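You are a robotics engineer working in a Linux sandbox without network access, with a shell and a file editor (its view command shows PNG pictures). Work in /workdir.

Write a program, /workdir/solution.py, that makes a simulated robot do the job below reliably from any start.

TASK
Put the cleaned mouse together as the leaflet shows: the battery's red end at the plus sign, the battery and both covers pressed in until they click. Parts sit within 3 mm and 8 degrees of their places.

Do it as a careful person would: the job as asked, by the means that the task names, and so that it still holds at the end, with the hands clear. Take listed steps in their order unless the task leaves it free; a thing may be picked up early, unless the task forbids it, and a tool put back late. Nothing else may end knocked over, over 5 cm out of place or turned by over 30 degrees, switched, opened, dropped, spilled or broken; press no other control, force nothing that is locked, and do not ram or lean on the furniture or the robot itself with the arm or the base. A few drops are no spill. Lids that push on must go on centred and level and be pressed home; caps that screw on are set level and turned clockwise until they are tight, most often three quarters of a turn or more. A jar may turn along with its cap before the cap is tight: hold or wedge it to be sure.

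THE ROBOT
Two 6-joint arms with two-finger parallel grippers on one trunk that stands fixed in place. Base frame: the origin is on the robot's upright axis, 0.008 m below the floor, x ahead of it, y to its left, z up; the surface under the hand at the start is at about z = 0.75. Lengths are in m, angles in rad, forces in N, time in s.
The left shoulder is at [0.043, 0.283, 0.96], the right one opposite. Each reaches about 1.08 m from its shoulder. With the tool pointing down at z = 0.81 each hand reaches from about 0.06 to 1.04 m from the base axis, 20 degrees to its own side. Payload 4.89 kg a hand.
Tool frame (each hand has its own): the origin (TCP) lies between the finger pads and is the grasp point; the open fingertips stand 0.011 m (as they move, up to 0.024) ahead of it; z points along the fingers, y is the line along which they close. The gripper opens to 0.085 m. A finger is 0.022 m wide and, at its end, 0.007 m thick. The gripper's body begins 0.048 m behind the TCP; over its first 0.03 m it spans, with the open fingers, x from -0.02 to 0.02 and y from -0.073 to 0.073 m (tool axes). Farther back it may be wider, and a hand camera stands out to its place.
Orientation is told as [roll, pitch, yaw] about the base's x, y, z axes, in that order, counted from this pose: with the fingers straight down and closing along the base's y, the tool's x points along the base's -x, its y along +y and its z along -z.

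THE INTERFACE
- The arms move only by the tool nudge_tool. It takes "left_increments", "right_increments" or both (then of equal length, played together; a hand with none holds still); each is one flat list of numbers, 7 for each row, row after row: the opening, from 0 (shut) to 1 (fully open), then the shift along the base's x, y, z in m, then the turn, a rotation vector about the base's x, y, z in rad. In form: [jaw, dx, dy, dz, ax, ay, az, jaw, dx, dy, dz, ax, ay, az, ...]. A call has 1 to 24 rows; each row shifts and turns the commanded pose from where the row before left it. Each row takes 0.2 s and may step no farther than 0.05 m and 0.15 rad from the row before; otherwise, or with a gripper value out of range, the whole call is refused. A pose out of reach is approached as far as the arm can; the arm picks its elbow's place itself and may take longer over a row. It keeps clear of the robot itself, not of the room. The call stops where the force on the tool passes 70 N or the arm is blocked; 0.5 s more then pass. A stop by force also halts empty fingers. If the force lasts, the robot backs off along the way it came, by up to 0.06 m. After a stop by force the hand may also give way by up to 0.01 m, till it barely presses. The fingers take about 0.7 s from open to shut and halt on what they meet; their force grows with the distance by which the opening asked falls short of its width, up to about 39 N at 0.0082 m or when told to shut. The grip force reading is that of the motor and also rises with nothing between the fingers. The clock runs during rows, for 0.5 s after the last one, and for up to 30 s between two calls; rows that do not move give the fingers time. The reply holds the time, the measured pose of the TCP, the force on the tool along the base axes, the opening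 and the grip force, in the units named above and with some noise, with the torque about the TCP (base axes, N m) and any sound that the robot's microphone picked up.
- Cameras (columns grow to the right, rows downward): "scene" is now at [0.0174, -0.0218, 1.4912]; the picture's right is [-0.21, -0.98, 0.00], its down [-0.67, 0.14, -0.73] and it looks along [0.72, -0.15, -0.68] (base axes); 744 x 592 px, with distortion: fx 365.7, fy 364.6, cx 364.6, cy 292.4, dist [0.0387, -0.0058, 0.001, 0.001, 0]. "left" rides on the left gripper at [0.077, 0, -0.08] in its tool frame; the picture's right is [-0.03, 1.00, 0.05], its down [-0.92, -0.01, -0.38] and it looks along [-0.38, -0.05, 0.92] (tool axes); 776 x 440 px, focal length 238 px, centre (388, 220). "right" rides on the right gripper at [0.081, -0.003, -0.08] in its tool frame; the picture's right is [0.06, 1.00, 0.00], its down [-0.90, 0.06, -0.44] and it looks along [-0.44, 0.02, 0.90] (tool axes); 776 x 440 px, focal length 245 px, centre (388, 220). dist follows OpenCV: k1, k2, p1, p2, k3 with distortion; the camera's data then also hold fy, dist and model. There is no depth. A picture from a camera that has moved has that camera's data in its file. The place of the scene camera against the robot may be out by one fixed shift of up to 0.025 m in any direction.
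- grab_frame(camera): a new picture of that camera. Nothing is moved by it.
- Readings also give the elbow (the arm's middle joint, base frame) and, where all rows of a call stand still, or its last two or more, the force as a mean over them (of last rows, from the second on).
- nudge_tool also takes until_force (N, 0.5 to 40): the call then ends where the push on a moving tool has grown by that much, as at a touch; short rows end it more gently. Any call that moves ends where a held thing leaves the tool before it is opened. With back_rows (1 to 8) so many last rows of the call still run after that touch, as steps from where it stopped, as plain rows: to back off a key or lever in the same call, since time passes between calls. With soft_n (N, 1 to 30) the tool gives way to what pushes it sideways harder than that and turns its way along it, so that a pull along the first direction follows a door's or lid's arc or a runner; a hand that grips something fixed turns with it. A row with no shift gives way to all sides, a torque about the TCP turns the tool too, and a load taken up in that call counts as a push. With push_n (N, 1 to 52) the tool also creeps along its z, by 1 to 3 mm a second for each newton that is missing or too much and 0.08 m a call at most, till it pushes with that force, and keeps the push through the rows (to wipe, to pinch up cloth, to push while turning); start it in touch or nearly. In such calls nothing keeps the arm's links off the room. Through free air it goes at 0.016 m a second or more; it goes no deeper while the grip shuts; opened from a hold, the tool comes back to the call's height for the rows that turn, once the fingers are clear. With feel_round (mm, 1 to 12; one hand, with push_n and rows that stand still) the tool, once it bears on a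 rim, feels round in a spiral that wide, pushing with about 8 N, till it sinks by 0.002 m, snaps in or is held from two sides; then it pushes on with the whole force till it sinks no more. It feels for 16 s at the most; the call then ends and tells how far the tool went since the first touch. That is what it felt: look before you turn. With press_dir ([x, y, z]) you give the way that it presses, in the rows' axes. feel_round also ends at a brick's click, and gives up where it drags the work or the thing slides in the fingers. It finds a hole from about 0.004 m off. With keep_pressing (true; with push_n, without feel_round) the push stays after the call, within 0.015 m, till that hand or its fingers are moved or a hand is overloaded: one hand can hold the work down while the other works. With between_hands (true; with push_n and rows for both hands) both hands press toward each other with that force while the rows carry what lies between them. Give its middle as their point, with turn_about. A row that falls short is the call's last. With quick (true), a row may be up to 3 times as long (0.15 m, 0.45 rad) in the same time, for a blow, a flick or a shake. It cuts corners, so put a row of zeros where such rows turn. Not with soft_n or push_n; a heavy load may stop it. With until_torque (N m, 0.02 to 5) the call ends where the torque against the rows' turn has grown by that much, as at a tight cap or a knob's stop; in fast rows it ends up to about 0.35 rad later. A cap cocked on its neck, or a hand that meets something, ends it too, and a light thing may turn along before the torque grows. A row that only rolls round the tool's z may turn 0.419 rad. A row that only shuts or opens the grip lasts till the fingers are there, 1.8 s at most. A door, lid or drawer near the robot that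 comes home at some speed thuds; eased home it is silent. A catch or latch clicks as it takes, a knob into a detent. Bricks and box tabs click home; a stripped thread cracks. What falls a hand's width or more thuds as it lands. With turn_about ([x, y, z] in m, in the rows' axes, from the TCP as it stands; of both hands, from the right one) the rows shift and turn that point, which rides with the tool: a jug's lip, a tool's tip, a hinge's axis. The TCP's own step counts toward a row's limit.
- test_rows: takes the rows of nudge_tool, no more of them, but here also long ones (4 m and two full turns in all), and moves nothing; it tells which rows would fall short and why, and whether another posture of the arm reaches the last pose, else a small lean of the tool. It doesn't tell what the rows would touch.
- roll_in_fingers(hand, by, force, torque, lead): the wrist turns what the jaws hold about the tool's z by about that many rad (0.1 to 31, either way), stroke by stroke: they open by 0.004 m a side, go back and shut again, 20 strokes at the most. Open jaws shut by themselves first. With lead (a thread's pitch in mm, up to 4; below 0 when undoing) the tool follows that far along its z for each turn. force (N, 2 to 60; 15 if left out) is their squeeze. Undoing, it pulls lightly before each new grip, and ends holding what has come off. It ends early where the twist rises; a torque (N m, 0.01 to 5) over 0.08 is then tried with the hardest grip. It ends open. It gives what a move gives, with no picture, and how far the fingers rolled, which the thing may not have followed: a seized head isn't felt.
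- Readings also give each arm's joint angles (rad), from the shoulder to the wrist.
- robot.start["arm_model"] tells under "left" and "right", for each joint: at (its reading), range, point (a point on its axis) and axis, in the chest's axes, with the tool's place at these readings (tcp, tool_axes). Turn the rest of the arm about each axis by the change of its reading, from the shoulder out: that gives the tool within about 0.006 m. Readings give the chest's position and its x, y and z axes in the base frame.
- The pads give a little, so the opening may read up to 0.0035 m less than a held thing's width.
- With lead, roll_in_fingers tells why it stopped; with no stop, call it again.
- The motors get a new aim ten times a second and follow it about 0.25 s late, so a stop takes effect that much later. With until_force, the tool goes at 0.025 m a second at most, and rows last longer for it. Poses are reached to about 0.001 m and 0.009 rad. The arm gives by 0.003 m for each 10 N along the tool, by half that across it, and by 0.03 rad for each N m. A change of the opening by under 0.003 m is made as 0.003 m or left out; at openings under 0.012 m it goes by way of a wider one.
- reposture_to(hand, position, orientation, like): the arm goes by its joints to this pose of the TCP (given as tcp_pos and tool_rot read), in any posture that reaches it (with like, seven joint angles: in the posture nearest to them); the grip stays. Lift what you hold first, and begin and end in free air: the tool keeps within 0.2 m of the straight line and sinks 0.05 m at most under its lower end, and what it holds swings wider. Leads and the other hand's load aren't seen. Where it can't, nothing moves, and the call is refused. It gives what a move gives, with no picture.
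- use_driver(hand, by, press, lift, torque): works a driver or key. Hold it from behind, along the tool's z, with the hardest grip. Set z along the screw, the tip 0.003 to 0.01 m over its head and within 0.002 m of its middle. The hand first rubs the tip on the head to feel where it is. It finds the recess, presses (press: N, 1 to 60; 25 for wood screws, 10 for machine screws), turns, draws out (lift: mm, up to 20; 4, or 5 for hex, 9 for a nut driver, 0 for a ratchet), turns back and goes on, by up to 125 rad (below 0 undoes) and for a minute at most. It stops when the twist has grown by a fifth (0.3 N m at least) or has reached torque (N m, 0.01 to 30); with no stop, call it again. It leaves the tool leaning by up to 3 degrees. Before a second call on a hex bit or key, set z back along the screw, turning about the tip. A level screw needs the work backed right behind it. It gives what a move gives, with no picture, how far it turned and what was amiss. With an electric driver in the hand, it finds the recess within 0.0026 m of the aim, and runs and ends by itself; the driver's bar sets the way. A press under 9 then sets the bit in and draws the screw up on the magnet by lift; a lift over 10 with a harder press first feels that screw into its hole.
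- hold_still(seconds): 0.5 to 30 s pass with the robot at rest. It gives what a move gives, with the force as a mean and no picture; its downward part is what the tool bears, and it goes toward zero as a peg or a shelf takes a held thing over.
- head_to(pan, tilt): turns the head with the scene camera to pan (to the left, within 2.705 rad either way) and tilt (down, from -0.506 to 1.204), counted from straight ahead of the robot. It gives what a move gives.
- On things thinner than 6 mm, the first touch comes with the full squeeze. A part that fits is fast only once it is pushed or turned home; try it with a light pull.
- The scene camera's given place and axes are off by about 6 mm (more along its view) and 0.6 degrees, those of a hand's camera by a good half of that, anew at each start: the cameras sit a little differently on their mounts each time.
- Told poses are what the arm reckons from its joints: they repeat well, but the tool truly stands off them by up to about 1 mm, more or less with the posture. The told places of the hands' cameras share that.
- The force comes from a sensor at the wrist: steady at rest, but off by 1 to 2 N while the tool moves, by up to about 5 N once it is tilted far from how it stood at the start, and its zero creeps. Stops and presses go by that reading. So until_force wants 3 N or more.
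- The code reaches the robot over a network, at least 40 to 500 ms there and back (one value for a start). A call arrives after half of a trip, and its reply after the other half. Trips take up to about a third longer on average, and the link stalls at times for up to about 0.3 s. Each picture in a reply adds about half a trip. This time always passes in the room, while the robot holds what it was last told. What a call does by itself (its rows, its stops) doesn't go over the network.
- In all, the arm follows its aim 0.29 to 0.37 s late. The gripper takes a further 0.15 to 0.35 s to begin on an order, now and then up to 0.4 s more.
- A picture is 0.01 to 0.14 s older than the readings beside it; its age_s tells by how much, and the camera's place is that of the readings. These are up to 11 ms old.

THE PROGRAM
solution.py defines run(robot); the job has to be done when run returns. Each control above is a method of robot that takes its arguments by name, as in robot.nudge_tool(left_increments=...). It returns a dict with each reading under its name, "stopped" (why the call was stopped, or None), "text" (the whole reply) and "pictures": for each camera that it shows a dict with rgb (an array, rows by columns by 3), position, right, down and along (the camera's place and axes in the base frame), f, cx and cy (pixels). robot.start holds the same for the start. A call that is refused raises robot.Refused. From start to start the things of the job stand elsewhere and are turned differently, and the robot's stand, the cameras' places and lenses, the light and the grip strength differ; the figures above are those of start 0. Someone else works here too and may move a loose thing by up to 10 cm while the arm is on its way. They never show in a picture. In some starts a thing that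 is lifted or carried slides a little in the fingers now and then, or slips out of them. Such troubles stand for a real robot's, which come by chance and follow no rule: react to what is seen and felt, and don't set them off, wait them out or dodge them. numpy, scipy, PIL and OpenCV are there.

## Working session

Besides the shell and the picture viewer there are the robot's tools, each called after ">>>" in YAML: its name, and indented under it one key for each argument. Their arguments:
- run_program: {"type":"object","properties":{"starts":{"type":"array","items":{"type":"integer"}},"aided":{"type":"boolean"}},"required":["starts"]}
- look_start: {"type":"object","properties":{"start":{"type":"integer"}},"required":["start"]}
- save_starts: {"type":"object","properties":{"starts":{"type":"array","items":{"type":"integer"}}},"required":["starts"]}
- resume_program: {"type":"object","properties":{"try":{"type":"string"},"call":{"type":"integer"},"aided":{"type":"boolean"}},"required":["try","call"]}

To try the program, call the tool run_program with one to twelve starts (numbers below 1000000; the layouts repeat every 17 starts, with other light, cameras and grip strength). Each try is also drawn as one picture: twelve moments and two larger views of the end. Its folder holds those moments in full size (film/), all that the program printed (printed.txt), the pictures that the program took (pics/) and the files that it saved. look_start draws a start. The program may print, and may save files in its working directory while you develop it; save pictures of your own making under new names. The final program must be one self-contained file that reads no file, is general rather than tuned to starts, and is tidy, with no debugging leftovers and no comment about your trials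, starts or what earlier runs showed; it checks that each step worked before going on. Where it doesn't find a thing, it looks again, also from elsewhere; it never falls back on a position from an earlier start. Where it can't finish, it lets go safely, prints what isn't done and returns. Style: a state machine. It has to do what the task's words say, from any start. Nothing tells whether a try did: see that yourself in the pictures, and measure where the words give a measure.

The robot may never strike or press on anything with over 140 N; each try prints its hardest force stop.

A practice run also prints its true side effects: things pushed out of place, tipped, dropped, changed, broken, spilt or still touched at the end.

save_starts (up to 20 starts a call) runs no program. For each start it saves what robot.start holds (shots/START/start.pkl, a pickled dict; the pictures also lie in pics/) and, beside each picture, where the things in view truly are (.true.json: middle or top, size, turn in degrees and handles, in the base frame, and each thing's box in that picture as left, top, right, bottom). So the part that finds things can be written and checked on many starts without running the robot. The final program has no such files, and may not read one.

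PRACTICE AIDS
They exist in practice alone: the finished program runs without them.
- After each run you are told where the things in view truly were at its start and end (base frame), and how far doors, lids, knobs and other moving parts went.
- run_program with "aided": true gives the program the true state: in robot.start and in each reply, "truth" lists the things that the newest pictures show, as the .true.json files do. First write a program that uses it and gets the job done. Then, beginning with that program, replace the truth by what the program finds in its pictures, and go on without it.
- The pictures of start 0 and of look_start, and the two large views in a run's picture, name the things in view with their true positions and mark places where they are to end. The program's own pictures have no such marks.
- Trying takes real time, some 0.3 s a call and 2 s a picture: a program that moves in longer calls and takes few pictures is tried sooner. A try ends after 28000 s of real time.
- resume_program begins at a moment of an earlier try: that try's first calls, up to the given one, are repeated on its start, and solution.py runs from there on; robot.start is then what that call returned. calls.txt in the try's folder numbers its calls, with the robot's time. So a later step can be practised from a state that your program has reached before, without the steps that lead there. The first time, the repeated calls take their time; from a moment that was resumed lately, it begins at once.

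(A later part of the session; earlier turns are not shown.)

>>> run_program:
  starts: [102,103,104,105,106,107,108,109,110,111,112,113]

```text
start 102: the program ran to its end; ended at 647 s after 282 calls; force stops 0; side effects: none; picture: runs/017_start102/film.png
truly, at the start (base frame, m): mouse base middle [0.816, -0.137, 0.757], turned 177.0 degrees; circuit board middle [0.758, 0.026, 0.76], turned -76.0 degrees; scroll wheel middle [0.942, -0.043, 0.76], turned -153.0 degrees; mouse receiver middle [0.761, -0.094, 0.76], turned -150.0 degrees; mouse battery middle [0.796, -0.053, 0.757], turned -36.0 degrees; button cover middle [0.856, -0.326, 0.763], turned -161.0 degrees; palm cover middle [0.675, -0.269, 0.763], turned 112.0 degrees; parts rest middle [0.814, 0.154, 0.757], turned -42.0 degrees
truly, at the end (base frame, m): mouse base middle [0.818, -0.136, 0.757], turned 177.0 degrees; circuit board middle [0.79, -0.135, 0.763], turned 178.0 degrees; scroll wheel middle [0.786, -0.135, 0.77], turned 179.0 degrees; button cover middle [0.788, -0.135, 0.772], turned 177.0 degrees; palm cover middle [0.843, -0.137, 0.773], turned 177.0 degrees

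start 103: the program ran to its end; ended at 655 s after 339 calls; force stops 0; side effects: none; picture: runs/017_start103/film.png
truly, at the start (base frame, m): mouse base middle [0.876, 0.162, 0.742], turned 31.0 degrees; circuit board middle [0.735, 0.556, 0.745], turned 137.0 degrees; scroll wheel middle [0.644, 0.385, 0.745], turned 14.0 degrees; mouse receiver middle [0.954, 0.447, 0.745], turned -9.0 degrees; mouse battery middle [0.785, 0.288, 0.741], turned 68.0 degrees; button cover middle [0.845, -0.105, 0.748], turned 109.0 degrees; palm cover middle [0.731, -0.083, 0.748], turned 162.0 degrees; parts rest middle [0.759, 0.391, 0.742], turned 74.0 degrees
truly, at the end (base frame, m): mouse base middle [0.876, 0.163, 0.742], turned 31.0 degrees; circuit board middle [0.902, 0.18, 0.748], turned 31.0 degrees; scroll wheel middle [0.906, 0.182, 0.756], turned -149.0 degrees; button cover middle [0.904, 0.18, 0.758], turned 32.0 degrees; palm cover middle [0.854, 0.15, 0.758], turned 31.0 degrees; parts rest middle [0.759, 0.391, 0.742], turned 74.0 degrees

start 104: the program ran to its end; ended at 570 s after 304 calls; force stops 0; side effects: none; picture: runs/017_start104/film.png
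truly, at the start (base frame, m): mouse base middle [0.859, -0.245, 0.752], turned -172.0 degrees; circuit board middle [0.933, 0.088, 0.756], turned 133.0 degrees; scroll wheel middle [0.88, -0.08, 0.756], turned -20.0 degrees; mouse receiver middle [0.745, -0.123, 0.755], turned -137.0 degrees; mouse battery middle [0.901, -0.152, 0.752], turned -57.0 degrees; button cover middle [0.923, -0.531, 0.759], turned -17.0 degrees; palm cover middle [0.757, -0.38, 0.759], turned -85.0 degrees; parts rest middle [0.831, 0.111, 0.753], turned -102.0 degrees
truly, at the end (base frame, m): mouse base middle [0.864, -0.243, 0.752], turned -172.0 degrees; circuit board middle [0.834, -0.247, 0.759], turned -172.0 degrees; scroll wheel middle [0.83, -0.248, 0.767], turned 9.0 degrees; button cover middle [0.832, -0.248, 0.769], turned -172.0 degrees; palm cover middle [0.89, -0.239, 0.769], turned -172.0 degrees

start 105: the program ran to its end; ended at 635 s after 340 calls; force stops 0; side effects: none; picture: runs/017_start105/film.png
truly, at the start (base frame, m): mouse base middle [0.74, 0.116, 0.745], turned 41.0 degrees; circuit board middle [0.743, 0.449, 0.763], turned -25.0 degrees; scroll wheel middle [0.859, 0.141, 0.749], turned -43.0 degrees; mouse receiver middle [0.894, 0.086, 0.748], turned -132.0 degrees; mouse battery middle [0.737, 0.307, 0.757], turned -123.0 degrees; button cover middle [0.774, -0.093, 0.752], turned -133.0 degrees; palm cover middle [0.982, -0.234, 0.752], turned 94.0 degrees; parts rest middle [0.748, 0.371, 0.746], turned -46.0 degrees
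truly, at the end (base frame, m): mouse base middle [0.739, 0.118, 0.745], turned 43.0 degrees; circuit board middle [0.763, 0.139, 0.752], turned 41.0 degrees; scroll wheel middle [0.767, 0.141, 0.76], turned 41.0 degrees; mouse receiver middle [0.709, 0.114, 0.752], turned -137.0 degrees; mouse battery middle [0.723, 0.097, 0.748], turned 42.0 degrees; button cover middle [0.764, 0.141, 0.763], turned 43.0 degrees; palm cover middle [0.718, 0.099, 0.763], turned 43.0 degrees; parts rest middle [0.748, 0.371, 0.746], turned -46.0 degrees

start 106: the program ran to its end; ended at 669 s after 331 calls; force stops 0; side effects: none; picture: runs/017_start106/film.png
truly, at the start (base frame, m): mouse base middle [0.9, -0.166, 0.742], turned 161.0 degrees; circuit board middle [0.745, 0.218, 0.746], turned -122.0 degrees; scroll wheel middle [0.699, -0.097, 0.746], turned 55.0 degrees; mouse receiver middle [0.865, 0.213, 0.745], turned -134.0 degrees; mouse battery middle [0.733, 0.017, 0.759], turned 35.0 degrees; button cover middle [0.934, -0.347, 0.749], turned 47.0 degrees; palm cover middle [0.669, -0.223, 0.749], turned -130.0 degrees; parts rest middle [0.751, 0.061, 0.743], turned -71.0 degrees
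truly, at the end (base frame, m): mouse base middle [0.806, -0.15, 0.742], turned 161.0 degrees; circuit board middle [0.776, -0.14, 0.749], turned 161.0 degrees; scroll wheel middle [0.772, -0.138, 0.757], turned -19.0 degrees; mouse receiver middle [0.824, -0.175, 0.749], turned 160.0 degrees; mouse battery middle [0.832, -0.155, 0.745], turned 160.0 degrees; button cover middle [0.774, -0.139, 0.759], turned 160.0 degrees; palm cover middle [0.832, -0.16, 0.76], turned 160.0 degrees

start 107: the program ran to its end; ended at 598 s after 315 calls; force stops 0; side effects: none; picture: runs/017_start107/film.png
truly, at the start (base frame, m): mouse base middle [0.675, -0.018, 0.746], turned -68.0 degrees; circuit board middle [0.897, 0.263, 0.75], turned 52.0 degrees; scroll wheel middle [0.805, -0.015, 0.75], turned -15.0 degrees; mouse receiver middle [0.711, 0.076, 0.749], turned -26.0 degrees; mouse battery middle [0.89, -0.043, 0.746], turned -120.0 degrees; button cover middle [0.808, -0.289, 0.752], turned 17.0 degrees; palm cover middle [0.752, -0.106, 0.753], turned 43.0 degrees; parts rest middle [0.796, 0.174, 0.747], turned -71.0 degrees
truly, at the end (base frame, m): mouse base middle [0.676, -0.017, 0.746], turned -68.0 degrees; circuit board middle [0.686, -0.043, 0.752], turned -67.0 degrees; scroll wheel middle [0.687, -0.047, 0.76], turned -67.0 degrees; mouse battery middle [0.664, 0.002, 0.749], turned -67.0 degrees; button cover middle [0.687, -0.045, 0.761], turned -68.0 degrees; palm cover middle [0.666, 0.005, 0.762], turned -67.0 degrees

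start 108: the program ran to its end; ended at 897 s after 406 calls; force stops 0; side effects: none; picture: runs/017_start108/film.png
truly, at the start (base frame, m): mouse base middle [0.891, 0.082, 0.743], turned 48.0 degrees; circuit board middle [0.819, 0.196, 0.746], turned 161.0 degrees; scroll wheel middle [0.755, 0.101, 0.747], turned 170.0 degrees; mouse receiver middle [1.038, 0.298, 0.746], turned -65.0 degrees; mouse battery middle [1.01, 0.331, 0.743], turned 137.0 degrees; button cover middle [0.869, -0.118, 0.749], turned -38.0 degrees; palm cover middle [0.95, -0.282, 0.75], turned 60.0 degrees; parts rest middle [0.911, 0.295, 0.744], turned -92.0 degrees
truly, at the end (base frame, m): mouse base middle [0.837, 0.074, 0.743], turned 84.0 degrees; circuit board middle [0.84, 0.103, 0.749], turned 84.0 degrees; scroll wheel middle [0.841, 0.107, 0.757], turned 84.0 degrees; mouse receiver middle [0.819, 0.052, 0.749], turned -96.0 degrees; mouse battery middle [0.839, 0.049, 0.746], turned 84.0 degrees; button cover middle [0.84, 0.106, 0.759], turned 84.0 degrees; palm cover middle [0.834, 0.048, 0.76], turned 84.0 degrees

start 109: the program ran to its end; ended at 586 s after 304 calls; force stops 0; side effects: none; picture: runs/017_start109/film.png
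truly, at the start (base frame, m): mouse base middle [0.746, -0.078, 0.747], turned 147.0 degrees; circuit board middle [0.693, 0.216, 0.768], turned 109.0 degrees; scroll wheel middle [0.77, 0.028, 0.751], turned -67.0 degrees; mouse receiver middle [0.743, 0.094, 0.75], turned 167.0 degrees; mouse battery middle [0.916, 0.114, 0.747], turned -24.0 degrees; button cover middle [0.908, -0.309, 0.754], turned 57.0 degrees; palm cover middle [0.818, -0.205, 0.754], turned -90.0 degrees; parts rest middle [0.656, 0.252, 0.748], turned -98.0 degrees
truly, at the end (base frame, m): mouse base middle [0.748, -0.08, 0.747], turned 147.0 degrees; circuit board middle [0.722, -0.062, 0.754], turned 147.0 degrees; scroll wheel middle [0.718, -0.06, 0.762], turned -33.0 degrees; mouse receiver middle [0.76, -0.108, 0.753], turned 148.0 degrees; mouse battery middle [0.773, -0.091, 0.75], turned 146.0 degrees; button cover middle [0.719, -0.061, 0.764], turned 147.0 degrees; palm cover middle [0.772, -0.095, 0.765], turned 147.0 degrees

start 110: the program ran to its end; ended at 634 s after 361 calls; force stops 0; side effects: none; picture: runs/017_start110/film.png
truly, at the start (base frame, m): mouse base middle [0.758, -0.169, 0.745], turned -173.0 degrees; circuit board middle [0.934, 0.124, 0.764], turned -160.0 degrees; scroll wheel middle [0.701, 0.137, 0.749], turned 59.0 degrees; mouse receiver middle [0.771, -0.036, 0.748], turned -25.0 degrees; mouse battery middle [0.904, -0.08, 0.745], turned -161.0 degrees; button cover middle [0.814, -0.501, 0.751], turned 57.0 degrees; palm cover middle [0.861, -0.281, 0.752], turned -137.0 degrees
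truly, at the end (base frame, m): mouse base middle [0.76, -0.17, 0.745], turned -174.0 degrees; circuit board middle [0.732, -0.173, 0.751], turned -174.0 degrees; scroll wheel middle [0.728, -0.173, 0.759], turned 6.0 degrees; mouse receiver middle [0.785, -0.183, 0.751], turned 6.0 degrees; button cover middle [0.73, -0.173, 0.761], turned -174.0 degrees; palm cover middle [0.786, -0.167, 0.761], turned -174.0 degrees

start 111: the program ran to its end; ended at 853 s after 402 calls; force stops 0; side effects: none; picture: runs/017_start111/film.png
truly, at the start (base frame, m): mouse base middle [0.775, 0.183, 0.756], turned -97.0 degrees; circuit board middle [0.569, 0.319, 0.758], turned -106.0 degrees; scroll wheel middle [0.877, 0.171, 0.759], turned -117.0 degrees; mouse receiver middle [0.908, 0.254, 0.759], turned -136.0 degrees; mouse battery middle [0.779, 0.259, 0.762], turned -104.0 degrees; button cover middle [0.904, -0.099, 0.762], turned -121.0 degrees; palm cover middle [0.793, -0.085, 0.762], turned -83.0 degrees; parts rest middle [0.676, 0.415, 0.756], turned -137.0 degrees
truly, at the end (base frame, m): mouse base middle [0.776, 0.18, 0.756], turned -97.0 degrees; circuit board middle [0.772, 0.15, 0.762], turned -97.0 degrees; scroll wheel middle [0.772, 0.146, 0.77], turned 83.0 degrees; button cover middle [0.772, 0.148, 0.772], turned -97.0 degrees; palm cover middle [0.779, 0.206, 0.773], turned -97.0 degrees; parts rest middle [0.676, 0.415, 0.756], turned -137.0 degrees

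start 112: the program ran to its end; ended at 839 s after 386 calls; force stops 0; side effects: none; picture: runs/017_start112/film.png
truly, at the start (base frame, m): mouse base middle [0.878, 0.016, 0.748], turned -40.0 degrees; circuit board middle [0.708, 0.196, 0.751], turned 176.0 degrees; scroll wheel middle [0.809, -0.128, 0.751], turned -63.0 degrees; mouse receiver middle [0.725, -0.087, 0.751], turned 142.0 degrees; mouse battery middle [0.845, 0.059, 0.76], turned 150.0 degrees; button cover middle [0.621, -0.228, 0.754], turned 132.0 degrees; palm cover middle [0.815, -0.349, 0.754], turned 174.0 degrees; parts rest middle [0.841, 0.208, 0.748], turned -71.0 degrees
truly, at the end (base frame, m): mouse base middle [0.701, -0.164, 0.748], turned -40.0 degrees; scroll wheel middle [0.728, -0.187, 0.762], turned -40.0 degrees; mouse receiver middle [0.693, -0.137, 0.754], turned 140.0 degrees; button cover middle [0.726, -0.185, 0.764], turned -40.0 degrees; palm cover middle [0.681, -0.147, 0.765], turned -40.0 degrees

start 113: the program ran to its end; ended at 580 s after 329 calls; force stops 0; side effects: none; picture: runs/017_start113/film.png
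truly, at the start (base frame, m): mouse base middle [0.841, 0.262, 0.752], turned 157.0 degrees; circuit board middle [0.657, 0.258, 0.756], turned 69.0 degrees; scroll wheel middle [0.642, 0.317, 0.756], turned 86.0 degrees; mouse receiver middle [0.757, 0.613, 0.755], turned -133.0 degrees; mouse battery middle [0.85, 0.425, 0.752], turned -92.0 degrees; button cover middle [0.787, 0.152, 0.759], turned 36.0 degrees; palm cover middle [0.809, -0.008, 0.759], turned 77.0 degrees; parts rest middle [0.701, 0.465, 0.753], turned -131.0 degrees
truly, at the end (base frame, m): mouse base middle [0.843, 0.26, 0.752], turned 156.0 degrees; circuit board middle [0.815, 0.273, 0.759], turned 156.0 degrees; scroll wheel middle [0.812, 0.274, 0.767], turned -24.0 degrees; button cover middle [0.813, 0.274, 0.769], turned 156.0 degrees; palm cover middle [0.868, 0.249, 0.77], turned 156.0 degrees; parts rest middle [0.701, 0.465, 0.753], turned -131.0 degrees
```

```bash
cd /workdir && python3 dev/brief.py 'runs/017*'
```

```text
017_start102  | base/L: SURVEY | base/R: l CAL | brd/R: l P c I p k | whl/R: l P c I p k | bat/R: l P c I p(snap) k | rcv/R: l P c I p k | BTN/R: l P c I p(snap) k | PLM/R: l P c I p(snap) k FIN  => The mouse is put together.

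017_start103  | base/L: SURVEY l CAL | brd/L: l P c I p k | whl/L: l P c I p k | bat/L: l P c DOWN l P c I p(snap) k | rcv/L: l P c I p k | BTN/R: l CAL l P c DOWN | BTN/L: l P c I p(snap) k | PLM/L: l P c I p(snap) k FIN  => The mouse is put together.

017_start104  | base/L: SURVEY | base/R: l CAL | brd/R: l P c I p k | whl/R: l P c I p k | bat/R: l P c I p(snap) k | rcv/R: l P c I p k | BTN/R: l P c DOWN l P c I p(snap) k | PLM/R: l P c I p(snap) k FIN  => The mouse is put together.

017_start105  | base/L: SURVEY l CAL | brd/L: l P c I p k | whl/L: l P c I p k | bat/L: l P c I p(snap) k | rcv/L: l P c I p k | BTN/L: l P c I p(snap) k | PLM/R: l CAL l P c RECOVER(GONE) l P c DOWN l P c I p(snap) k FIN  => The mouse is put together.

017_start106  | base/L: SURVEY | base/R: l CAL l P c DOWN | brd/R: l P c I p k | whl/R: l P c I p k | bat/R: l P c I p(snap) k | rcv/L: l CAL l P c I p | rcv/R: k | BTN/R: l P c I p(snap) k | PLM/R: l P c I p(snap) k FIN  => The mouse is put together.

017_start107  | base/L: SURVEY | base/R: l CAL | brd/L: l CAL l P c I p k | whl/L: l P c I p k | bat/R: l P c I p(snap) k | rcv/R: l P c I p k | BTN/R: l P c I p(snap) k | PLM/R: l P c I p(snap) k FIN  => The mouse is put together.

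017_start108  | base/L: SURVEY l CAL l CAL | base/R: l CAL l P c DOWN | base/L: l P c DOWN | brd/L: l P c I p k | whl/L: l P c I p k | bat/L: l P c I p(snap) k | rcv/L: l P c I p k | BTN/R: l P c DOWN | BTN/L: l P c I p(snap) k | PLM/R: l P c I p(snap) k FIN  => The mouse is put together.

017_start109  | base/L: SURVEY | base/R: l CAL | brd/R: l P c I p k | whl/R: l P c I p k | bat/L: l CAL l P c I p(snap) k | rcv/L: l P c I p k | BTN/R: l P c I p(snap) k | PLM/R: l P c I p(snap) k FIN  => The mouse is put together.

017_start110  | base/L: SURVEY | base/R: l CAL | brd/L: l CAL l P c RECOVER(GONE) l | brd/R: l P c RECOVER(GONE) l P c I p k | whl/R: l P c I p k | bat/R: l P c I p(snap) k | rcv/R: l P c I p k | BTN/R: l P c I p(snap) k | PLM/R: l P c I p(snap) k FIN  => The mouse is put together.

017_start111  | base/L: SURVEY l CAL | bat/L: l P RECOVER(GONE) l P c DOWN | brd/L: l P c I p k | whl/L: l P c I p k | bat/L: l P c I p(snap) k | rcv/L: l P c I p k | BTN/R: l CAL l P c DOWN | BTN/L: l P c I p(snap) k | PLM/L: l P c RECOVER(GONE) l | PLM/R: l P c DOWN | PLM/L: l P c I p(snap) k FIN  => The mouse is put together.

017_start112  | base/L: SURVEY l CAL | bat/L: l P c DOWN | base/L: l P c DOWN | brd/R: l CAL l P c I p k | whl/R: l P c RECOVER(GONE) l P c I p k | bat/R: l P c I p(snap) k | rcv/R: l P c I p k | BTN/R: l P c I p(snap) k | PLM/R: l P c I p(snap) k FIN  => The mouse is put together.

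017_start113  | base/L: SURVEY l CAL | brd/L: l P c RECOVER(GONE) l P c I p k | whl/L: l P c I p k | bat/L: l P c I p(snap) k | rcv/L: l P c RECOVER(GONE) l P c I p k | BTN/L: l P c I p(snap) k | PLM/L: l P c I p(snap) k FIN  => The mouse is put together.
```

View /workdir/runs/017_start111/film.png

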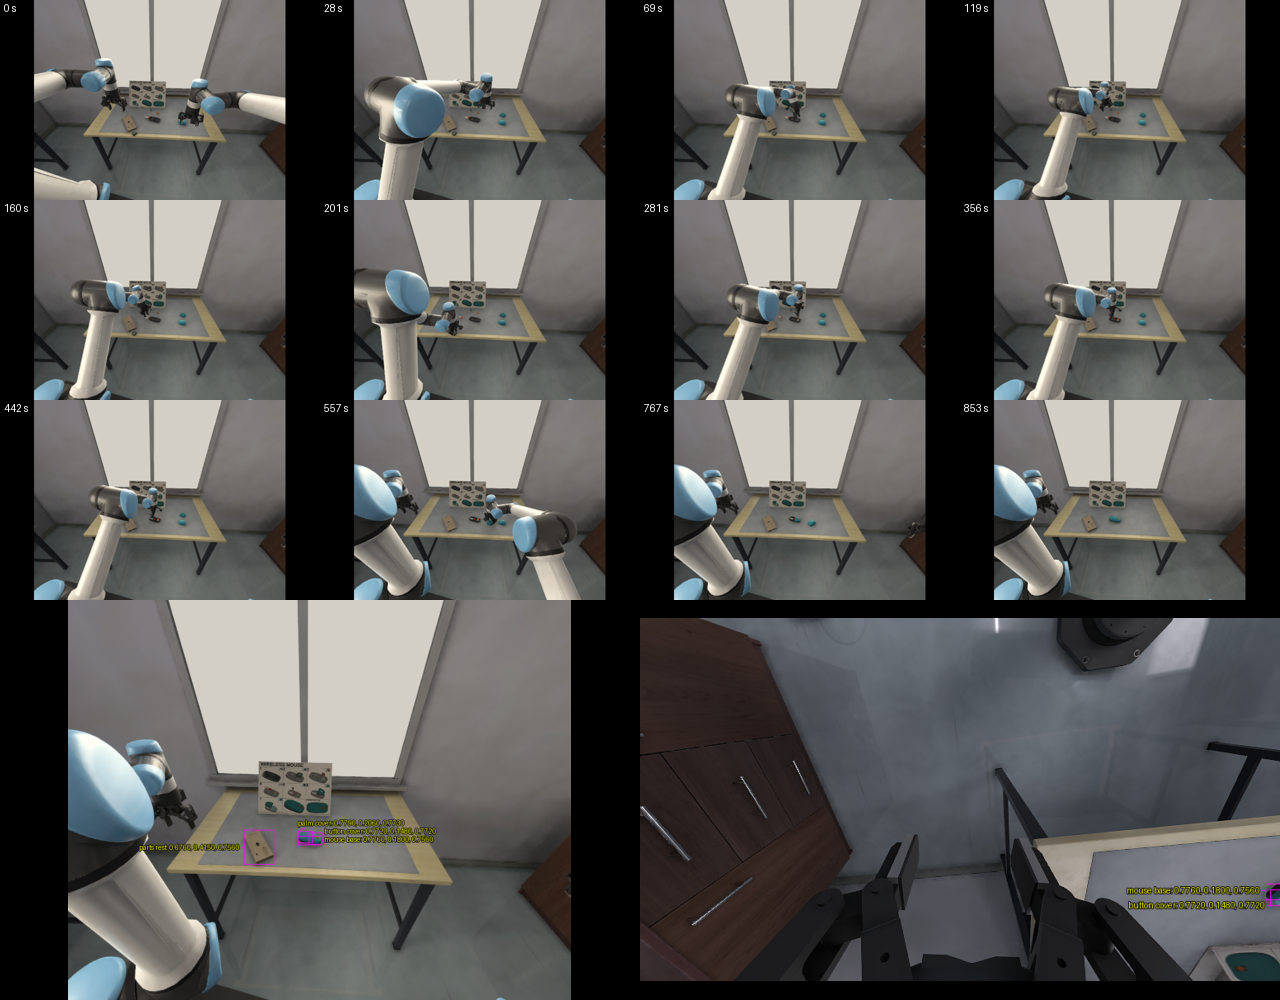

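```bash
cd /workdir && ls runs/017_start111 runs/017_start111/film; ls runs/017_start111/pics | head -5; ls runs/017_start111/pics | tail -5; grep -n -B12 -A6 GONE runs/017_start11[0-3]/printed.txt runs/017_start105/printed.txt | grep -E "GONE|#[0-9]+ \[|find|^--" | cut -c1-200 | head -70
```

```text
runs/017_start111:
calls.txt
film
film.png
log.pkl
pics
printed.txt
solution.py

runs/017_start111/film:
00_0s.png
01_28s.png
02_69s.png
03_119s.png
04_160s.png
05_201s.png
06_281s.png
07_356s.png
08_442s.png
09_557s.png
10_767s.png
11_853s.png
000_left.json
000_left.png
000_right.json
000_right.png
000_scene.json
444_left.png
446_left.json
446_left.png
448_left.json
448_left.png
runs/017_start110/printed.txt-24-    find circuit board [934. 124. 764.] tilt 0 n 3 sup 0.90  1.1s
runs/017_start110/printed.txt-25-    find parts rest [951.  82. 746.] tilt 0 n 3 sup 0.81  0.8s
runs/017_start110/printed.txt-31-      #84 [ 704.8 -142.5  821.5] F [ 0.3 -0.7  0.7] gap 11.7 stopped in row 5 (left hand): the held thing left the tool;  | 
runs/017_start110/printed.txt:33:    load GONE
runs/017_start110/printed.txt-35-    find circuit board [ 670. -137.  749.] tilt 0 n 3 sup 0.92  2.0s
runs/017_start110/printed.txt-36-    find circuit board [ 670. -137.  749.] tilt 0 n 3 sup 0.87  2.0s
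runs/017_start110/printed.txt-37-    find base [ 758. -169.  746.] tilt 0 n 3 sup 0.85  1.5s
runs/017_start110/printed.txt-38-    find receiver [771. -37. 749.] tilt 2 n 2 sup 0.94  3.5s
runs/017_start110/printed.txt-42-    find circuit board none 1.7s
runs/017_start110/printed.txt-43-    find circuit board [ 631. -200.  748.] tilt 0 n 3 sup 0.87  1.6s
runs/017_start110/printed.txt-44-    find circuit board [ 631. -200.  748.] tilt 0 n 3 sup 0.89  1.6s
runs/017_start110/printed.txt-50-      #128 [ 785.6 -165.4  819.5] F [-0.3  0.3 -0.1] gap 9.1 stopped in row 9 (right hand): the held thing left the tool; | 
runs/017_start110/printed.txt:52:    load GONE
runs/017_start110/printed.txt-54-    find circuit board [ 785. -161.  758.] tilt 22 n 3 sup 0.77  1.3s
runs/017_start110/printed.txt-55-    find base [ 758. -169.  745.] tilt 0 n 3 sup 0.89  0.9s
runs/017_start110/printed.txt-56-    find battery [903. -80. 744.] tilt 1 n 3 sup 0.93  0.7s
runs/017_start110/printed.txt-57-    find receiver [770. -35. 747.] tilt 1 n 2 sup 0.95  6.6s
--
runs/017_start111/printed.txt-15-    find receiver [908. 254. 759.] tilt 2 n 3 sup 0.96  3.1s
runs/017_start111/printed.txt-18-    find battery [779. 259. 762.] tilt 17 n 3 sup 0.95  1.0s
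runs/017_start111/printed.txt-19-    find parts rest [676. 416. 756.] tilt 0 n 3 sup 0.82  0.7s
runs/017_start111/printed.txt-20-    find scroll wheel [877. 171. 759.] tilt 1 n 2 sup 0.94  0.5s
runs/017_start111/printed.txt-21-    find receiver [909. 254. 758.] tilt 1 n 3 sup 0.87  4.9s
runs/017_start111/printed.txt-25-      #54 [781.6 265.1 806.8] F [-0.2 -0.1 -0.5] gap 8.0 stopped in row 5 (left hand): the held thing left the tool;  | 
runs/017_start111/printed.txt:27:    load GONE
runs/017_start111/printed.txt-29-    find battery [775. 256. 762.] tilt 17 n 3 sup 0.93  0.8s
runs/017_start111/printed.txt-30-    find parts rest [676. 416. 756.] tilt 0 n 3 sup 0.77  0.6s
runs/017_start111/printed.txt-31-    find scroll wheel [877. 171. 759.] tilt 1 n 3 sup 0.91  0.8s
runs/017_start111/printed.txt-32-    find receiver [909. 254. 758.] tilt 0 n 3 sup 0.92  4.8s
--
runs/017_start111/printed.txt-197-    find palm cover [794. -85. 762.] tilt 1 n 3 sup 0.93  0.9s
runs/017_start111/printed.txt-203-      #324 [812.7 -48.6 818.8] F [-0.3 -0.2  0.1] gap 51.5 stopped in row 6 (left hand): the held thing left the tool;  | 
runs/017_start111/printed.txt:205:    load GONE
runs/017_start111/printed.txt-207-    find palm cover [ 810. -118.  762.] tilt 0 n 3 sup 0.90  1.5s
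runs/017_start111/printed.txt-208-    find palm cover [ 810. -118.  762.] tilt 0 n 3 sup 0.89  0.9s
--
runs/017_start112/printed.txt-75-    find scroll wheel [ 809. -128.  752.] tilt 1 n 3 sup 0.87  0.5s
runs/017_start112/printed.txt-76-    find base [ 701. -165.  753.] tilt 0 n 2 sup 0.87  0.7s
runs/017_start112/printed.txt-82-      #179 [ 708.8 -259.7  825.4] F [-0.4  0.7 -0.1] gap 0.0 stopped in row 6 (right hand): the held thing left the tool; | 
runs/017_start112/printed.txt:84:    load GONE
runs/017_start112/printed.txt-86-    find scroll wheel [ 690. -238.  749.] tilt 56 n 3 sup 0.88  1.1s
runs/017_start112/printed.txt-87-    find palm cover [ 815. -350.  753.] tilt 1 n 2 sup 0.98  1.1s
--
runs/017_start113/printed.txt-15-    find receiver [757. 614. 755.] tilt 1 n 2 sup 0.90  2.4s
runs/017_start113/printed.txt-18-    find circuit board [656. 259. 755.] tilt 0 n 3 sup 0.92  1.1s
runs/017_start113/printed.txt-19-    find button cover [786. 152. 757.] tilt 1 n 2 sup 0.93  1.2s
runs/017_start113/printed.txt-25-      #58 [708.9 252.7 828. ] F [-0.3 -0.1  0. ] gap 12.7 stopped in row 6 (left hand): the held thing left the tool;  | 
runs/017_start113/printed.txt:27:    load GONE
runs/017_start113/printed.txt-29-    find circuit board [667. 250. 756.] tilt 0 n 3 sup 0.93  2.0s
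runs/017_start113/printed.txt-30-    find circuit board [667. 250. 756.] tilt 0 n 3 sup 0.85  1.9s
runs/017_start113/printed.txt-31-    find button cover [786. 153. 757.] tilt 1 n 2 sup 0.91  1.9s
--
runs/017_start113/printed.txt-102-    find receiver [757. 613. 755.] tilt 1 n 3 sup 0.83  1.9s
runs/017_start113/printed.txt-108-      #191 [848.4 217.  828.9] F [ 0.1  0.1 -0.3] gap 0.0 stopped in row 6 (left hand): the held thing left the tool;  | 
runs/017_start113/printed.txt:110:    load GONE
runs/017_start113/printed.txt-112-    find receiver [885. 197. 755.] tilt 2 n 3 sup 0.77  5.7s
runs/017_start113/printed.txt-113-    find receiver [885. 197. 754.] tilt 1 n 3 sup 0.75  6.1s
runs/017_start113/printed.txt-114-    find base [842. 262. 761.] tilt 1 n 3 sup 0.79  1.7s
runs/017_start113/printed.txt-115-    find button cover [786. 153. 758.] tilt 1 n 2 sup 0.88  1.1s
--
runs/017_start105/printed.txt-154-    find palm cover [ 982. -233.  752.] tilt 0 n 3 sup 0.74  0.8s
runs/017_start105/printed.txt-161-      #273 [ 886.5 -110.6  813.9] F [ 0.6  0.3 -0.3] gap 62.7 stopped in row 12 (right hand): the held thing left the tool | 
runs/017_start105/printed.txt:163:    load GONE
runs/017_start105/printed.txt-165-    find palm cover [ 929. -119.  753.] tilt 1 n 3 sup 0.90  1.4s
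runs/017_start105/printed.txt-166-    find palm cover [ 929. -119.  752.] tilt 1 n 3 sup 0.72  1.5s
```

```bash
cd /workdir && sed -n 1,60p runs/017_start108/printed.txt | cut -c1-170
```

```text
SURVEY base left #0 t=0
    find leaflet [1199.  -33.  869.] tilt 0 n 3 sup 0.63  1.8s
    find base [891.  77. 744.] tilt 0 n 4 sup 0.81  4.4s
LOCATE base left #18 t=34
    find base [895.  84. 742.] tilt 0 n 3 sup 0.88  4.8s
CALIBRATE base left #24 t=51
    mount [0. 0. 0. 0. 0. 0.] scale 1.0000 table 0.7365 
LOCATE base left #41 t=96
    find base [971.  81. 743.] tilt 0 n 3 sup 0.74  5.8s
    find base [971.  81. 743.] tilt 0 n 3 sup 0.81  3.9s
CALIBRATE base left #53 t=121
    mount [ 4.   0.3  0.3 -0.8  2.   4.3] scale 0.9957 table 0.7356 
CHOOSE base left #71 t=167
    find parts rest [917. 296. 743.] tilt 0 n 4 sup 0.44  0.4s
    find palm cover [ 952. -283.  751.] tilt 1 n 3 sup 0.82  2.7s
    find button cover [ 870. -120.  750.] tilt 1 n 4 sup 0.85  1.6s
    find circuit board [821. 195. 746.] tilt 1 n 4 sup 0.78  1.0s
    find scroll wheel [757. 101. 746.] tilt 1 n 4 sup 0.81  0.6s
    find battery [1012.  331.  743.] tilt 3 n 3 sup 0.76  0.6s
    find receiver [1039.  298.  745.] tilt 7 n 3 sup 0.78  2.4s
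    plan base right cost 12.4 REST w 58.1 open 78.1 tilt 45/45 tip [8.5 0.  8.6] goal [850.  45. 736.] 0.1s
LOCATE base right #73 t=187
    find base [964.  78. 742.] tilt 0 n 3 sup 0.84  1.1s
CALIBRATE base right #80 t=202
    mount [ 1.7 -2.4 -0.5 -0.3 -0.1  5.8] scale 0.9957 table 0.7356 
CHOOSE base right #97 t=241
    plan base right cost 12.4 REST w 58.1 open 78.1 tilt 45/45 tip [8.5 0.  8.6] goal [850.  45. 736.] 0.0s
LOCATE base right #97 t=241
    find base [967.  79. 743.] tilt 0 n 3 sup 0.89  1.0s
CHOOSE base right #103 t=251
    plan base right cost 12.4 REST w 58.1 open 78.1 tilt 45/45 tip [8.5 0.  8.6] goal [850.  45. 736.] 0.0s
PICK base right #103 t=251
    load sup 0.95 d [-0.2  0.1  0.4  0.2  0.5  2.1] gap 57.5 
CARRY base right #110 t=265
    plan base right cost 7.5 REST w 58.1 open 57.5 tilt 45/45 tip [8.8 0.1 8.4] goal [850.  45. 736.] 0.0s
SET_DOWN base right #111 t=269
    load sup 0.87 d [-0.1  0.   0.1  1.6  0.4  1.3] gap 57.5 
      #113 [850.   40.7 757.5] F [-0.7 -1.7  0.2] gap 57.5 stopped in row 13 (right hand): the force on the tool change | 
CHOOSE base right #115 t=277
    plan base left cost 10.1 REST w 58.1 open 78.1 tilt 0/0 tip [0. 0. 2.] goal [850.  45. 736.] 0.1s
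LOCATE base left #117 t=284
    find base [851.  45. 742.] tilt 0 n 3 sup 0.87  1.1s
    find button cover [ 869. -118.  750.] tilt 0 n 3 sup 0.86  1.4s
    find circuit board [820. 196. 745.] tilt 1 n 2 sup 0.83  0.6s
    find scroll wheel [755. 101. 745.] tilt 0 n 3 sup 0.79  0.4s
CHOOSE base left #124 t=298
    plan base left cost 10.2 REST w 58.1 open 78.1 tilt 0/0 tip [0. 0. 2.] goal [835.  75. 736.] 0.1s
PICK base left #124 t=298
    load sup 0.87 d [-0.4 -0.3 -0.1  3.7  0.2 -4.5] gap 57.5 
CARRY base left #131 t=314
    plan base left cost 10.1 REST w 58.1 open 57.5 tilt 0/0 tip [-0.1 -0.3  1.6] goal [835.  75. 736.] 0.0s
SET_DOWN base left #132 t=318
    load sup 0.88 d [-0.1 -0.   0.1  2.9 -1.4  0. ] gap 57.5 
      #134 [835.3  74.8 755.9] F [-0.1  0.7  1. ] gap 57.5 stopped in row 14 (left hand): the force on the tool changed | 
CHOOSE base left #136 t=325
    plan circuit board left cost 0.2 SEAT w 18.3 open 38.3 tilt 1/0 tip [ 4.   0.  11.5] goal [837. 105. 738.] 0.2s
LOCATE circuit board left #136 t=325
    find circuit board [820. 195. 746.] tilt 0 n 3 sup 0.87  1.0s
    find parts rest [912. 295. 744.] tilt 0 n 3 sup 0.87  0.4s
    find scroll wheel [755. 100. 746.] tilt 1 n 3 sup 0.93  0.7s
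```

>>> run_program:
  starts: [114,115,116,117,118,119,120,121,122,123,124,125]

```text
start 114: the program ran to its end; ended at 555 s after 299 calls; force stops 0; side effects: none; picture: runs/018_start114/film.png
truly, at the start (base frame, m): mouse base middle [0.898, 0.114, 0.74], turned -96.0 degrees; circuit board middle [0.882, 0.382, 0.743], turned -157.0 degrees; scroll wheel middle [0.883, 0.517, 0.743], turned 71.0 degrees; mouse battery middle [0.63, 0.337, 0.754], turned 103.0 degrees; button cover middle [0.697, 0.213, 0.745], turned 132.0 degrees; palm cover middle [0.726, -0.039, 0.746], turned -6.0 degrees; parts rest middle [0.636, 0.345, 0.74], turned -57.0 degrees
truly, at the end (base frame, m): mouse base middle [0.73, 0.074, 0.74], turned -95.0 degrees; circuit board middle [0.727, 0.045, 0.746], turned -95.0 degrees; scroll wheel middle [0.727, 0.041, 0.753], turned -95.0 degrees; button cover middle [0.728, 0.044, 0.755], turned -95.0 degrees; palm cover middle [0.733, 0.099, 0.755], turned -95.0 degrees; parts rest middle [0.636, 0.345, 0.74], turned -57.0 degrees

start 115: the program ran to its end; ended at 506 s after 287 calls; force stops 0; side effects: none; picture: runs/018_start115/film.png
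truly, at the start (base frame, m): mouse base middle [0.831, -0.323, 0.754], turned -115.0 degrees; circuit board middle [0.78, -0.411, 0.757], turned -20.0 degrees; scroll wheel middle [0.993, -0.042, 0.758], turned -5.0 degrees; mouse receiver middle [0.935, -0.259, 0.757], turned 79.0 degrees; mouse battery middle [0.831, -0.005, 0.77], turned 154.0 degrees; button cover middle [0.854, -0.504, 0.76], turned 60.0 degrees; palm cover middle [0.681, -0.422, 0.761], turned -131.0 degrees; parts rest middle [0.826, 0.001, 0.755], turned -106.0 degrees
truly, at the end (base frame, m): mouse base middle [0.835, -0.321, 0.754], turned -115.0 degrees; scroll wheel middle [0.821, -0.351, 0.768], turned -114.0 degrees; mouse receiver middle [0.858, -0.306, 0.76], turned 65.0 degrees; mouse battery middle [0.841, -0.297, 0.757], turned -115.0 degrees; button cover middle [0.821, -0.349, 0.77], turned -115.0 degrees; palm cover middle [0.846, -0.297, 0.771], turned -115.0 degrees

start 116: the program ran to its end; ended at 638 s after 349 calls; force stops 0; side effects: none; picture: runs/018_start116/film.png
truly, at the start (base frame, m): mouse base middle [0.849, -0.157, 0.742], turned -73.0 degrees; circuit board middle [0.823, 0.126, 0.746], turned 85.0 degrees; scroll wheel middle [0.846, -0.031, 0.746], turned 44.0 degrees; mouse receiver middle [0.955, 0.271, 0.745], turned 13.0 degrees; mouse battery middle [1.017, 0.067, 0.742], turned -63.0 degrees; button cover middle [0.928, -0.511, 0.749], turned 8.0 degrees; palm cover middle [0.862, -0.281, 0.749], turned -42.0 degrees; parts rest middle [0.922, 0.128, 0.743], turned -97.0 degrees
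truly, at the end (base frame, m): mouse base middle [0.851, -0.156, 0.742], turned -74.0 degrees; mouse receiver middle [0.86, -0.128, 0.748], turned 106.0 degrees; button cover middle [0.86, -0.188, 0.759], turned -74.0 degrees; palm cover middle [0.844, -0.131, 0.759], turned -74.0 degrees

start 117: the program ran to its end; ended at 498 s after 236 calls; force stops 0; side effects: wm wheel on the floor; picture: runs/018_start117/film.png
truly, at the start (base frame, m): mouse base middle [0.729, 0.046, 0.74], turned 83.0 degrees; circuit board middle [0.697, 0.187, 0.743], turned 33.0 degrees; scroll wheel middle [0.827, 0.056, 0.744], turned 89.0 degrees; mouse receiver middle [0.714, 0.385, 0.743], turned 107.0 degrees; mouse battery middle [0.929, 0.101, 0.74], turned 113.0 degrees; button cover middle [0.797, -0.075, 0.746], turned 80.0 degrees; palm cover middle [0.898, -0.165, 0.747], turned 94.0 degrees
truly, at the end (base frame, m): mouse base middle [0.729, 0.046, 0.74], turned 83.0 degrees; circuit board middle [0.733, 0.077, 0.747], turned 84.0 degrees; mouse receiver middle [0.714, 0.385, 0.743], turned 107.0 degrees; mouse battery middle [0.929, 0.101, 0.74], turned 113.0 degrees; button cover middle [0.797, -0.075, 0.746], turned 80.0 degrees; palm cover middle [0.898, -0.165, 0.747], turned 94.0 degrees

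start 118: the program ran to its end; ended at 575 s after 305 calls; force stops 0; side effects: none; picture: runs/018_start118/film.png
truly, at the start (base frame, m): mouse base middle [0.725, -0.091, 0.759], turned 92.0 degrees; circuit board middle [0.972, 0.254, 0.762], turned 167.0 degrees; scroll wheel middle [0.875, -0.119, 0.763], turned -77.0 degrees; mouse receiver middle [0.727, 0.16, 0.762], turned 164.0 degrees; mouse battery middle [0.873, -0.026, 0.758], turned -102.0 degrees; button cover middle [0.685, -0.424, 0.765], turned -173.0 degrees; palm cover middle [0.793, -0.239, 0.766], turned -55.0 degrees
truly, at the end (base frame, m): mouse base middle [0.726, -0.09, 0.759], turned 92.0 degrees; circuit board middle [0.725, -0.059, 0.765], turned 92.0 degrees; button cover middle [0.725, -0.056, 0.776], turned 91.0 degrees; palm cover middle [0.726, -0.118, 0.776], turned 91.0 degrees

start 119: the program ran to its end; ended at 552 s after 287 calls; force stops 0; side effects: none; picture: runs/018_start119/film.png
truly, at the start (base frame, m): mouse base middle [0.816, -0.137, 0.757], turned 177.0 degrees; circuit board middle [0.758, 0.026, 0.76], turned -76.0 degrees; scroll wheel middle [0.942, -0.043, 0.76], turned -153.0 degrees; mouse receiver middle [0.761, -0.094, 0.76], turned -150.0 degrees; mouse battery middle [0.796, -0.053, 0.757], turned -36.0 degrees; button cover middle [0.856, -0.326, 0.763], turned -161.0 degrees; palm cover middle [0.675, -0.269, 0.763], turned 112.0 degrees; parts rest middle [0.814, 0.154, 0.757], turned -42.0 degrees
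truly, at the end (base frame, m): mouse base middle [0.819, -0.138, 0.757], turned 178.0 degrees; circuit board middle [0.791, -0.138, 0.763], turned -180.0 degrees; scroll wheel middle [0.787, -0.138, 0.77], turned 179.0 degrees; button cover middle [0.789, -0.137, 0.772], turned 177.0 degrees; palm cover middle [0.844, -0.139, 0.773], turned 178.0 degrees

start 120: the program ran to its end; ended at 654 s after 363 calls; force stops 0; side effects: none; picture: runs/018_start120/film.png
truly, at the start (base frame, m): mouse base middle [0.876, 0.162, 0.742], turned 31.0 degrees; circuit board middle [0.735, 0.556, 0.745], turned 137.0 degrees; scroll wheel middle [0.644, 0.385, 0.745], turned 14.0 degrees; mouse receiver middle [0.954, 0.447, 0.745], turned -9.0 degrees; mouse battery middle [0.785, 0.288, 0.741], turned 68.0 degrees; button cover middle [0.845, -0.105, 0.748], turned 109.0 degrees; palm cover middle [0.731, -0.083, 0.748], turned 162.0 degrees; parts rest middle [0.759, 0.391, 0.742], turned 74.0 degrees
truly, at the end (base frame, m): mouse base middle [0.877, 0.161, 0.742], turned 31.0 degrees; circuit board middle [0.903, 0.177, 0.748], turned 28.0 degrees; scroll wheel middle [0.907, 0.179, 0.756], turned 29.0 degrees; button cover middle [0.905, 0.178, 0.758], turned 31.0 degrees; palm cover middle [0.855, 0.148, 0.758], turned 30.0 degrees; parts rest middle [0.759, 0.391, 0.742], turned 74.0 degrees

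start 121: the program ran to its end; ended at 643 s after 337 calls; force stops 0; side effects: none; picture: runs/018_start121/film.png
truly, at the start (base frame, m): mouse base middle [0.859, -0.245, 0.752], turned -172.0 degrees; circuit board middle [0.933, 0.088, 0.756], turned 133.0 degrees; scroll wheel middle [0.88, -0.08, 0.756], turned -20.0 degrees; mouse receiver middle [0.745, -0.123, 0.755], turned -137.0 degrees; mouse battery middle [0.901, -0.152, 0.752], turned -57.0 degrees; button cover middle [0.923, -0.531, 0.759], turned -17.0 degrees; palm cover middle [0.757, -0.38, 0.759], turned -85.0 degrees; parts rest middle [0.831, 0.111, 0.753], turned -102.0 degrees
truly, at the end (base frame, m): mouse base middle [0.816, -0.16, 0.752], turned -170.0 degrees; circuit board middle [0.786, -0.166, 0.759], turned -169.0 degrees; scroll wheel middle [0.782, -0.167, 0.767], turned 11.0 degrees; mouse receiver middle [0.842, -0.172, 0.758], turned -170.0 degrees; mouse battery middle [0.84, -0.152, 0.755], turned -170.0 degrees; button cover middle [0.784, -0.166, 0.769], turned -170.0 degrees; palm cover middle [0.842, -0.156, 0.769], turned -170.0 degrees

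start 122: the program ran to its end; ended at 562 s after 323 calls; force stops 0; side effects: none; picture: runs/018_start122/film.png
truly, at the start (base frame, m): mouse base middle [0.74, 0.116, 0.745], turned 41.0 degrees; circuit board middle [0.743, 0.449, 0.763], turned -25.0 degrees; scroll wheel middle [0.859, 0.141, 0.749], turned -43.0 degrees; mouse receiver middle [0.894, 0.086, 0.748], turned -132.0 degrees; mouse battery middle [0.737, 0.307, 0.757], turned -123.0 degrees; button cover middle [0.774, -0.093, 0.752], turned -133.0 degrees; palm cover middle [0.982, -0.234, 0.752], turned 94.0 degrees; parts rest middle [0.748, 0.371, 0.746], turned -46.0 degrees
truly, at the end (base frame, m): mouse base middle [0.741, 0.116, 0.745], turned 40.0 degrees; circuit board middle [0.766, 0.136, 0.752], turned 40.0 degrees; scroll wheel middle [0.769, 0.139, 0.76], turned 40.0 degrees; mouse receiver middle [0.711, 0.112, 0.752], turned -140.0 degrees; mouse battery middle [0.724, 0.096, 0.748], turned 39.0 degrees; button cover middle [0.768, 0.138, 0.763], turned 40.0 degrees; palm cover middle [0.72, 0.098, 0.763], turned 40.0 degrees; parts rest middle [0.748, 0.371, 0.746], turned -46.0 degrees

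start 123: the program ran to its end; ended at 840 s after 432 calls; force stops 0; side effects: none; picture: runs/018_start123/film.png
truly, at the start (base frame, m): mouse base middle [0.9, -0.166, 0.742], turned 161.0 degrees; circuit board middle [0.745, 0.218, 0.746], turned -122.0 degrees; scroll wheel middle [0.699, -0.096, 0.746], turned 55.0 degrees; mouse receiver middle [0.865, 0.214, 0.745], turned -134.0 degrees; mouse battery middle [0.733, 0.017, 0.759], turned 35.0 degrees; button cover middle [0.934, -0.347, 0.749], turned 48.0 degrees; palm cover middle [0.669, -0.223, 0.749], turned -130.0 degrees; parts rest middle [0.751, 0.061, 0.743], turned -71.0 degrees
truly, at the end (base frame, m): mouse base middle [0.808, -0.152, 0.742], turned 163.0 degrees; circuit board middle [0.777, -0.143, 0.749], turned 162.0 degrees; scroll wheel middle [0.773, -0.142, 0.757], turned -19.0 degrees; mouse receiver middle [0.827, -0.176, 0.749], turned 163.0 degrees; mouse battery middle [0.834, -0.156, 0.745], turned 163.0 degrees; button cover middle [0.775, -0.142, 0.759], turned 163.0 degrees; palm cover middle [0.834, -0.16, 0.76], turned 163.0 degrees

start 124: the program ran to its end; ended at 683 s after 300 calls; force stops 0; side effects: none; picture: runs/018_start124/film.png
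truly, at the start (base frame, m): mouse base middle [0.675, -0.018, 0.746], turned -68.0 degrees; circuit board middle [0.897, 0.263, 0.75], turned 52.0 degrees; scroll wheel middle [0.805, -0.015, 0.75], turned -15.0 degrees; mouse receiver middle [0.711, 0.076, 0.749], turned -26.0 degrees; mouse battery middle [0.89, -0.043, 0.746], turned -120.0 degrees; button cover middle [0.808, -0.289, 0.752], turned 17.0 degrees; palm cover middle [0.752, -0.106, 0.753], turned 43.0 degrees; parts rest middle [0.796, 0.174, 0.747], turned -71.0 degrees
truly, at the end (base frame, m): mouse base middle [0.677, -0.016, 0.746], turned -68.0 degrees; circuit board middle [0.687, -0.042, 0.752], turned -68.0 degrees; scroll wheel middle [0.689, -0.045, 0.76], turned -68.0 degrees; mouse battery middle [0.665, 0.003, 0.749], turned -67.0 degrees; button cover middle [0.688, -0.044, 0.761], turned -68.0 degrees; palm cover middle [0.667, 0.006, 0.762], turned -68.0 degrees

start 125: the program ran to its end; ended at 830 s after 426 calls; force stops 0; side effects: none; picture: runs/018_start125/film.png
truly, at the start (base frame, m): mouse base middle [0.891, 0.082, 0.743], turned 48.0 degrees; circuit board middle [0.819, 0.196, 0.746], turned 161.0 degrees; scroll wheel middle [0.755, 0.101, 0.747], turned 170.0 degrees; mouse receiver middle [1.038, 0.298, 0.746], turned -65.0 degrees; mouse battery middle [1.01, 0.331, 0.743], turned 137.0 degrees; button cover middle [0.869, -0.118, 0.749], turned -38.0 degrees; palm cover middle [0.95, -0.282, 0.75], turned 60.0 degrees
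truly, at the end (base frame, m): mouse base middle [0.835, 0.076, 0.743], turned 47.0 degrees; circuit board middle [0.856, 0.098, 0.749], turned 47.0 degrees; scroll wheel middle [0.858, 0.101, 0.757], turned -133.0 degrees; mouse receiver middle [0.808, 0.07, 0.749], turned -134.0 degrees; mouse battery middle [0.822, 0.055, 0.746], turned 47.0 degrees; button cover middle [0.857, 0.099, 0.759], turned 47.0 degrees; palm cover middle [0.817, 0.057, 0.76], turned 47.0 degrees
```

```bash
cd /workdir && python3 dev/brief.py 'runs/018*' | sed -e 's/ l P c I p(snap) k/ ok/g; s/ l P c I p k/ ok/g' | grep .
```

```text
018_start114  | base/L: SURVEY l CAL l P c DOWN | brd/L: ok | whl/L: ok | bat/L: ok | rcv/L: ok | BTN/L: ok | PLM/L: ok FIN  => The mouse is put together.
018_start115  | base/L: SURVEY | base/R: l CAL | brd/R: ok | whl/R: ok | bat/R: ok | rcv/R: ok | BTN/R: ok | PLM/R: ok FIN  => The mouse is put together.
018_start116  | base/L: SURVEY | base/R: l CAL | brd/R: ok | whl/R: ok | bat/L: l CAL l P c I p(mv) | bat/R: k p(snap) k | rcv/L: l P c DOWN | rcv/R: ok | BTN/R: ok | PLM/R: ok FIN  => The mouse is put together.
018_start117  | base/L: SURVEY l CAL | brd/L: ok | whl/L: l P c RECOVER(thud)(GONE) l SURVEY SURVEY SURVEY SURVEY SURVEY l GIVEUP FIN  => Not done: scroll wheel, battery, receiver, button cover, palm cover not in place.
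018_start118  | base/L: SURVEY | base/R: l CAL | brd/L: l CAL ok | whl/R: ok | bat/R: ok | rcv/R: ok | BTN/R: ok | PLM/R: ok FIN  => The mouse is put together.
018_start119  | base/L: SURVEY | base/R: l CAL | brd/R: ok | whl/R: ok | bat/R: ok | rcv/R: ok | BTN/R: ok | PLM/R: ok FIN  => The mouse is put together.
018_start120  | base/L: SURVEY l CAL | brd/L: l P c RECOVER(GONE) ok | whl/L: ok | bat/L: l P c DOWN ok | rcv/L: ok | BTN/R: l CAL l P c DOWN | BTN/L: ok | PLM/L: ok FIN  => The mouse is put together.
018_start121  | base/L: SURVEY | base/R: l CAL | brd/L: l CAL ok | whl/R: ok | bat/R: ok | rcv/R: ok | BTN/R: l P c DOWN ok | PLM/R: ok FIN  => The mouse is put together.
018_start122  | base/L: SURVEY l CAL | brd/L: ok | whl/L: ok | bat/L: ok | rcv/L: ok | BTN/L: ok | PLM/R: l CAL l P c DOWN ok FIN  => The mouse is put together.
018_start123  | base/L: SURVEY | base/R: l CAL l CAL l P c DOWN | brd/R: l P c RECOVER(GONE) l P c RECOVER(GONE) l P c RECOVER(GONE) ok | whl/R: ok | bat/R: ok | rcv/L: l CAL l P c DOWN | rcv/R: ok | BTN/R: ok | PLM/R: ok FIN  => The mouse is put together.
018_start124  | base/L: SURVEY | base/R: l CAL | brd/L: l CAL ok | whl/L: ok | bat/R: ok | rcv/R: ok | BTN/R: ok | PLM/R: ok FIN  => The mouse is put together.
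018_start125  | base/L: SURVEY l CAL l P c DOWN | brd/L: l P c RECOVER(GONE) ok | whl/L: ok | bat/L: ok | rcv/L: l P c DOWN ok | BTN/R: l CAL l P c RECOVER(GONE) l P c DOWN l P c RECOVER(GONE) l P c I p(snap) | BTN/L: k | PLM/R: ok FIN  => The mouse is put together.
```

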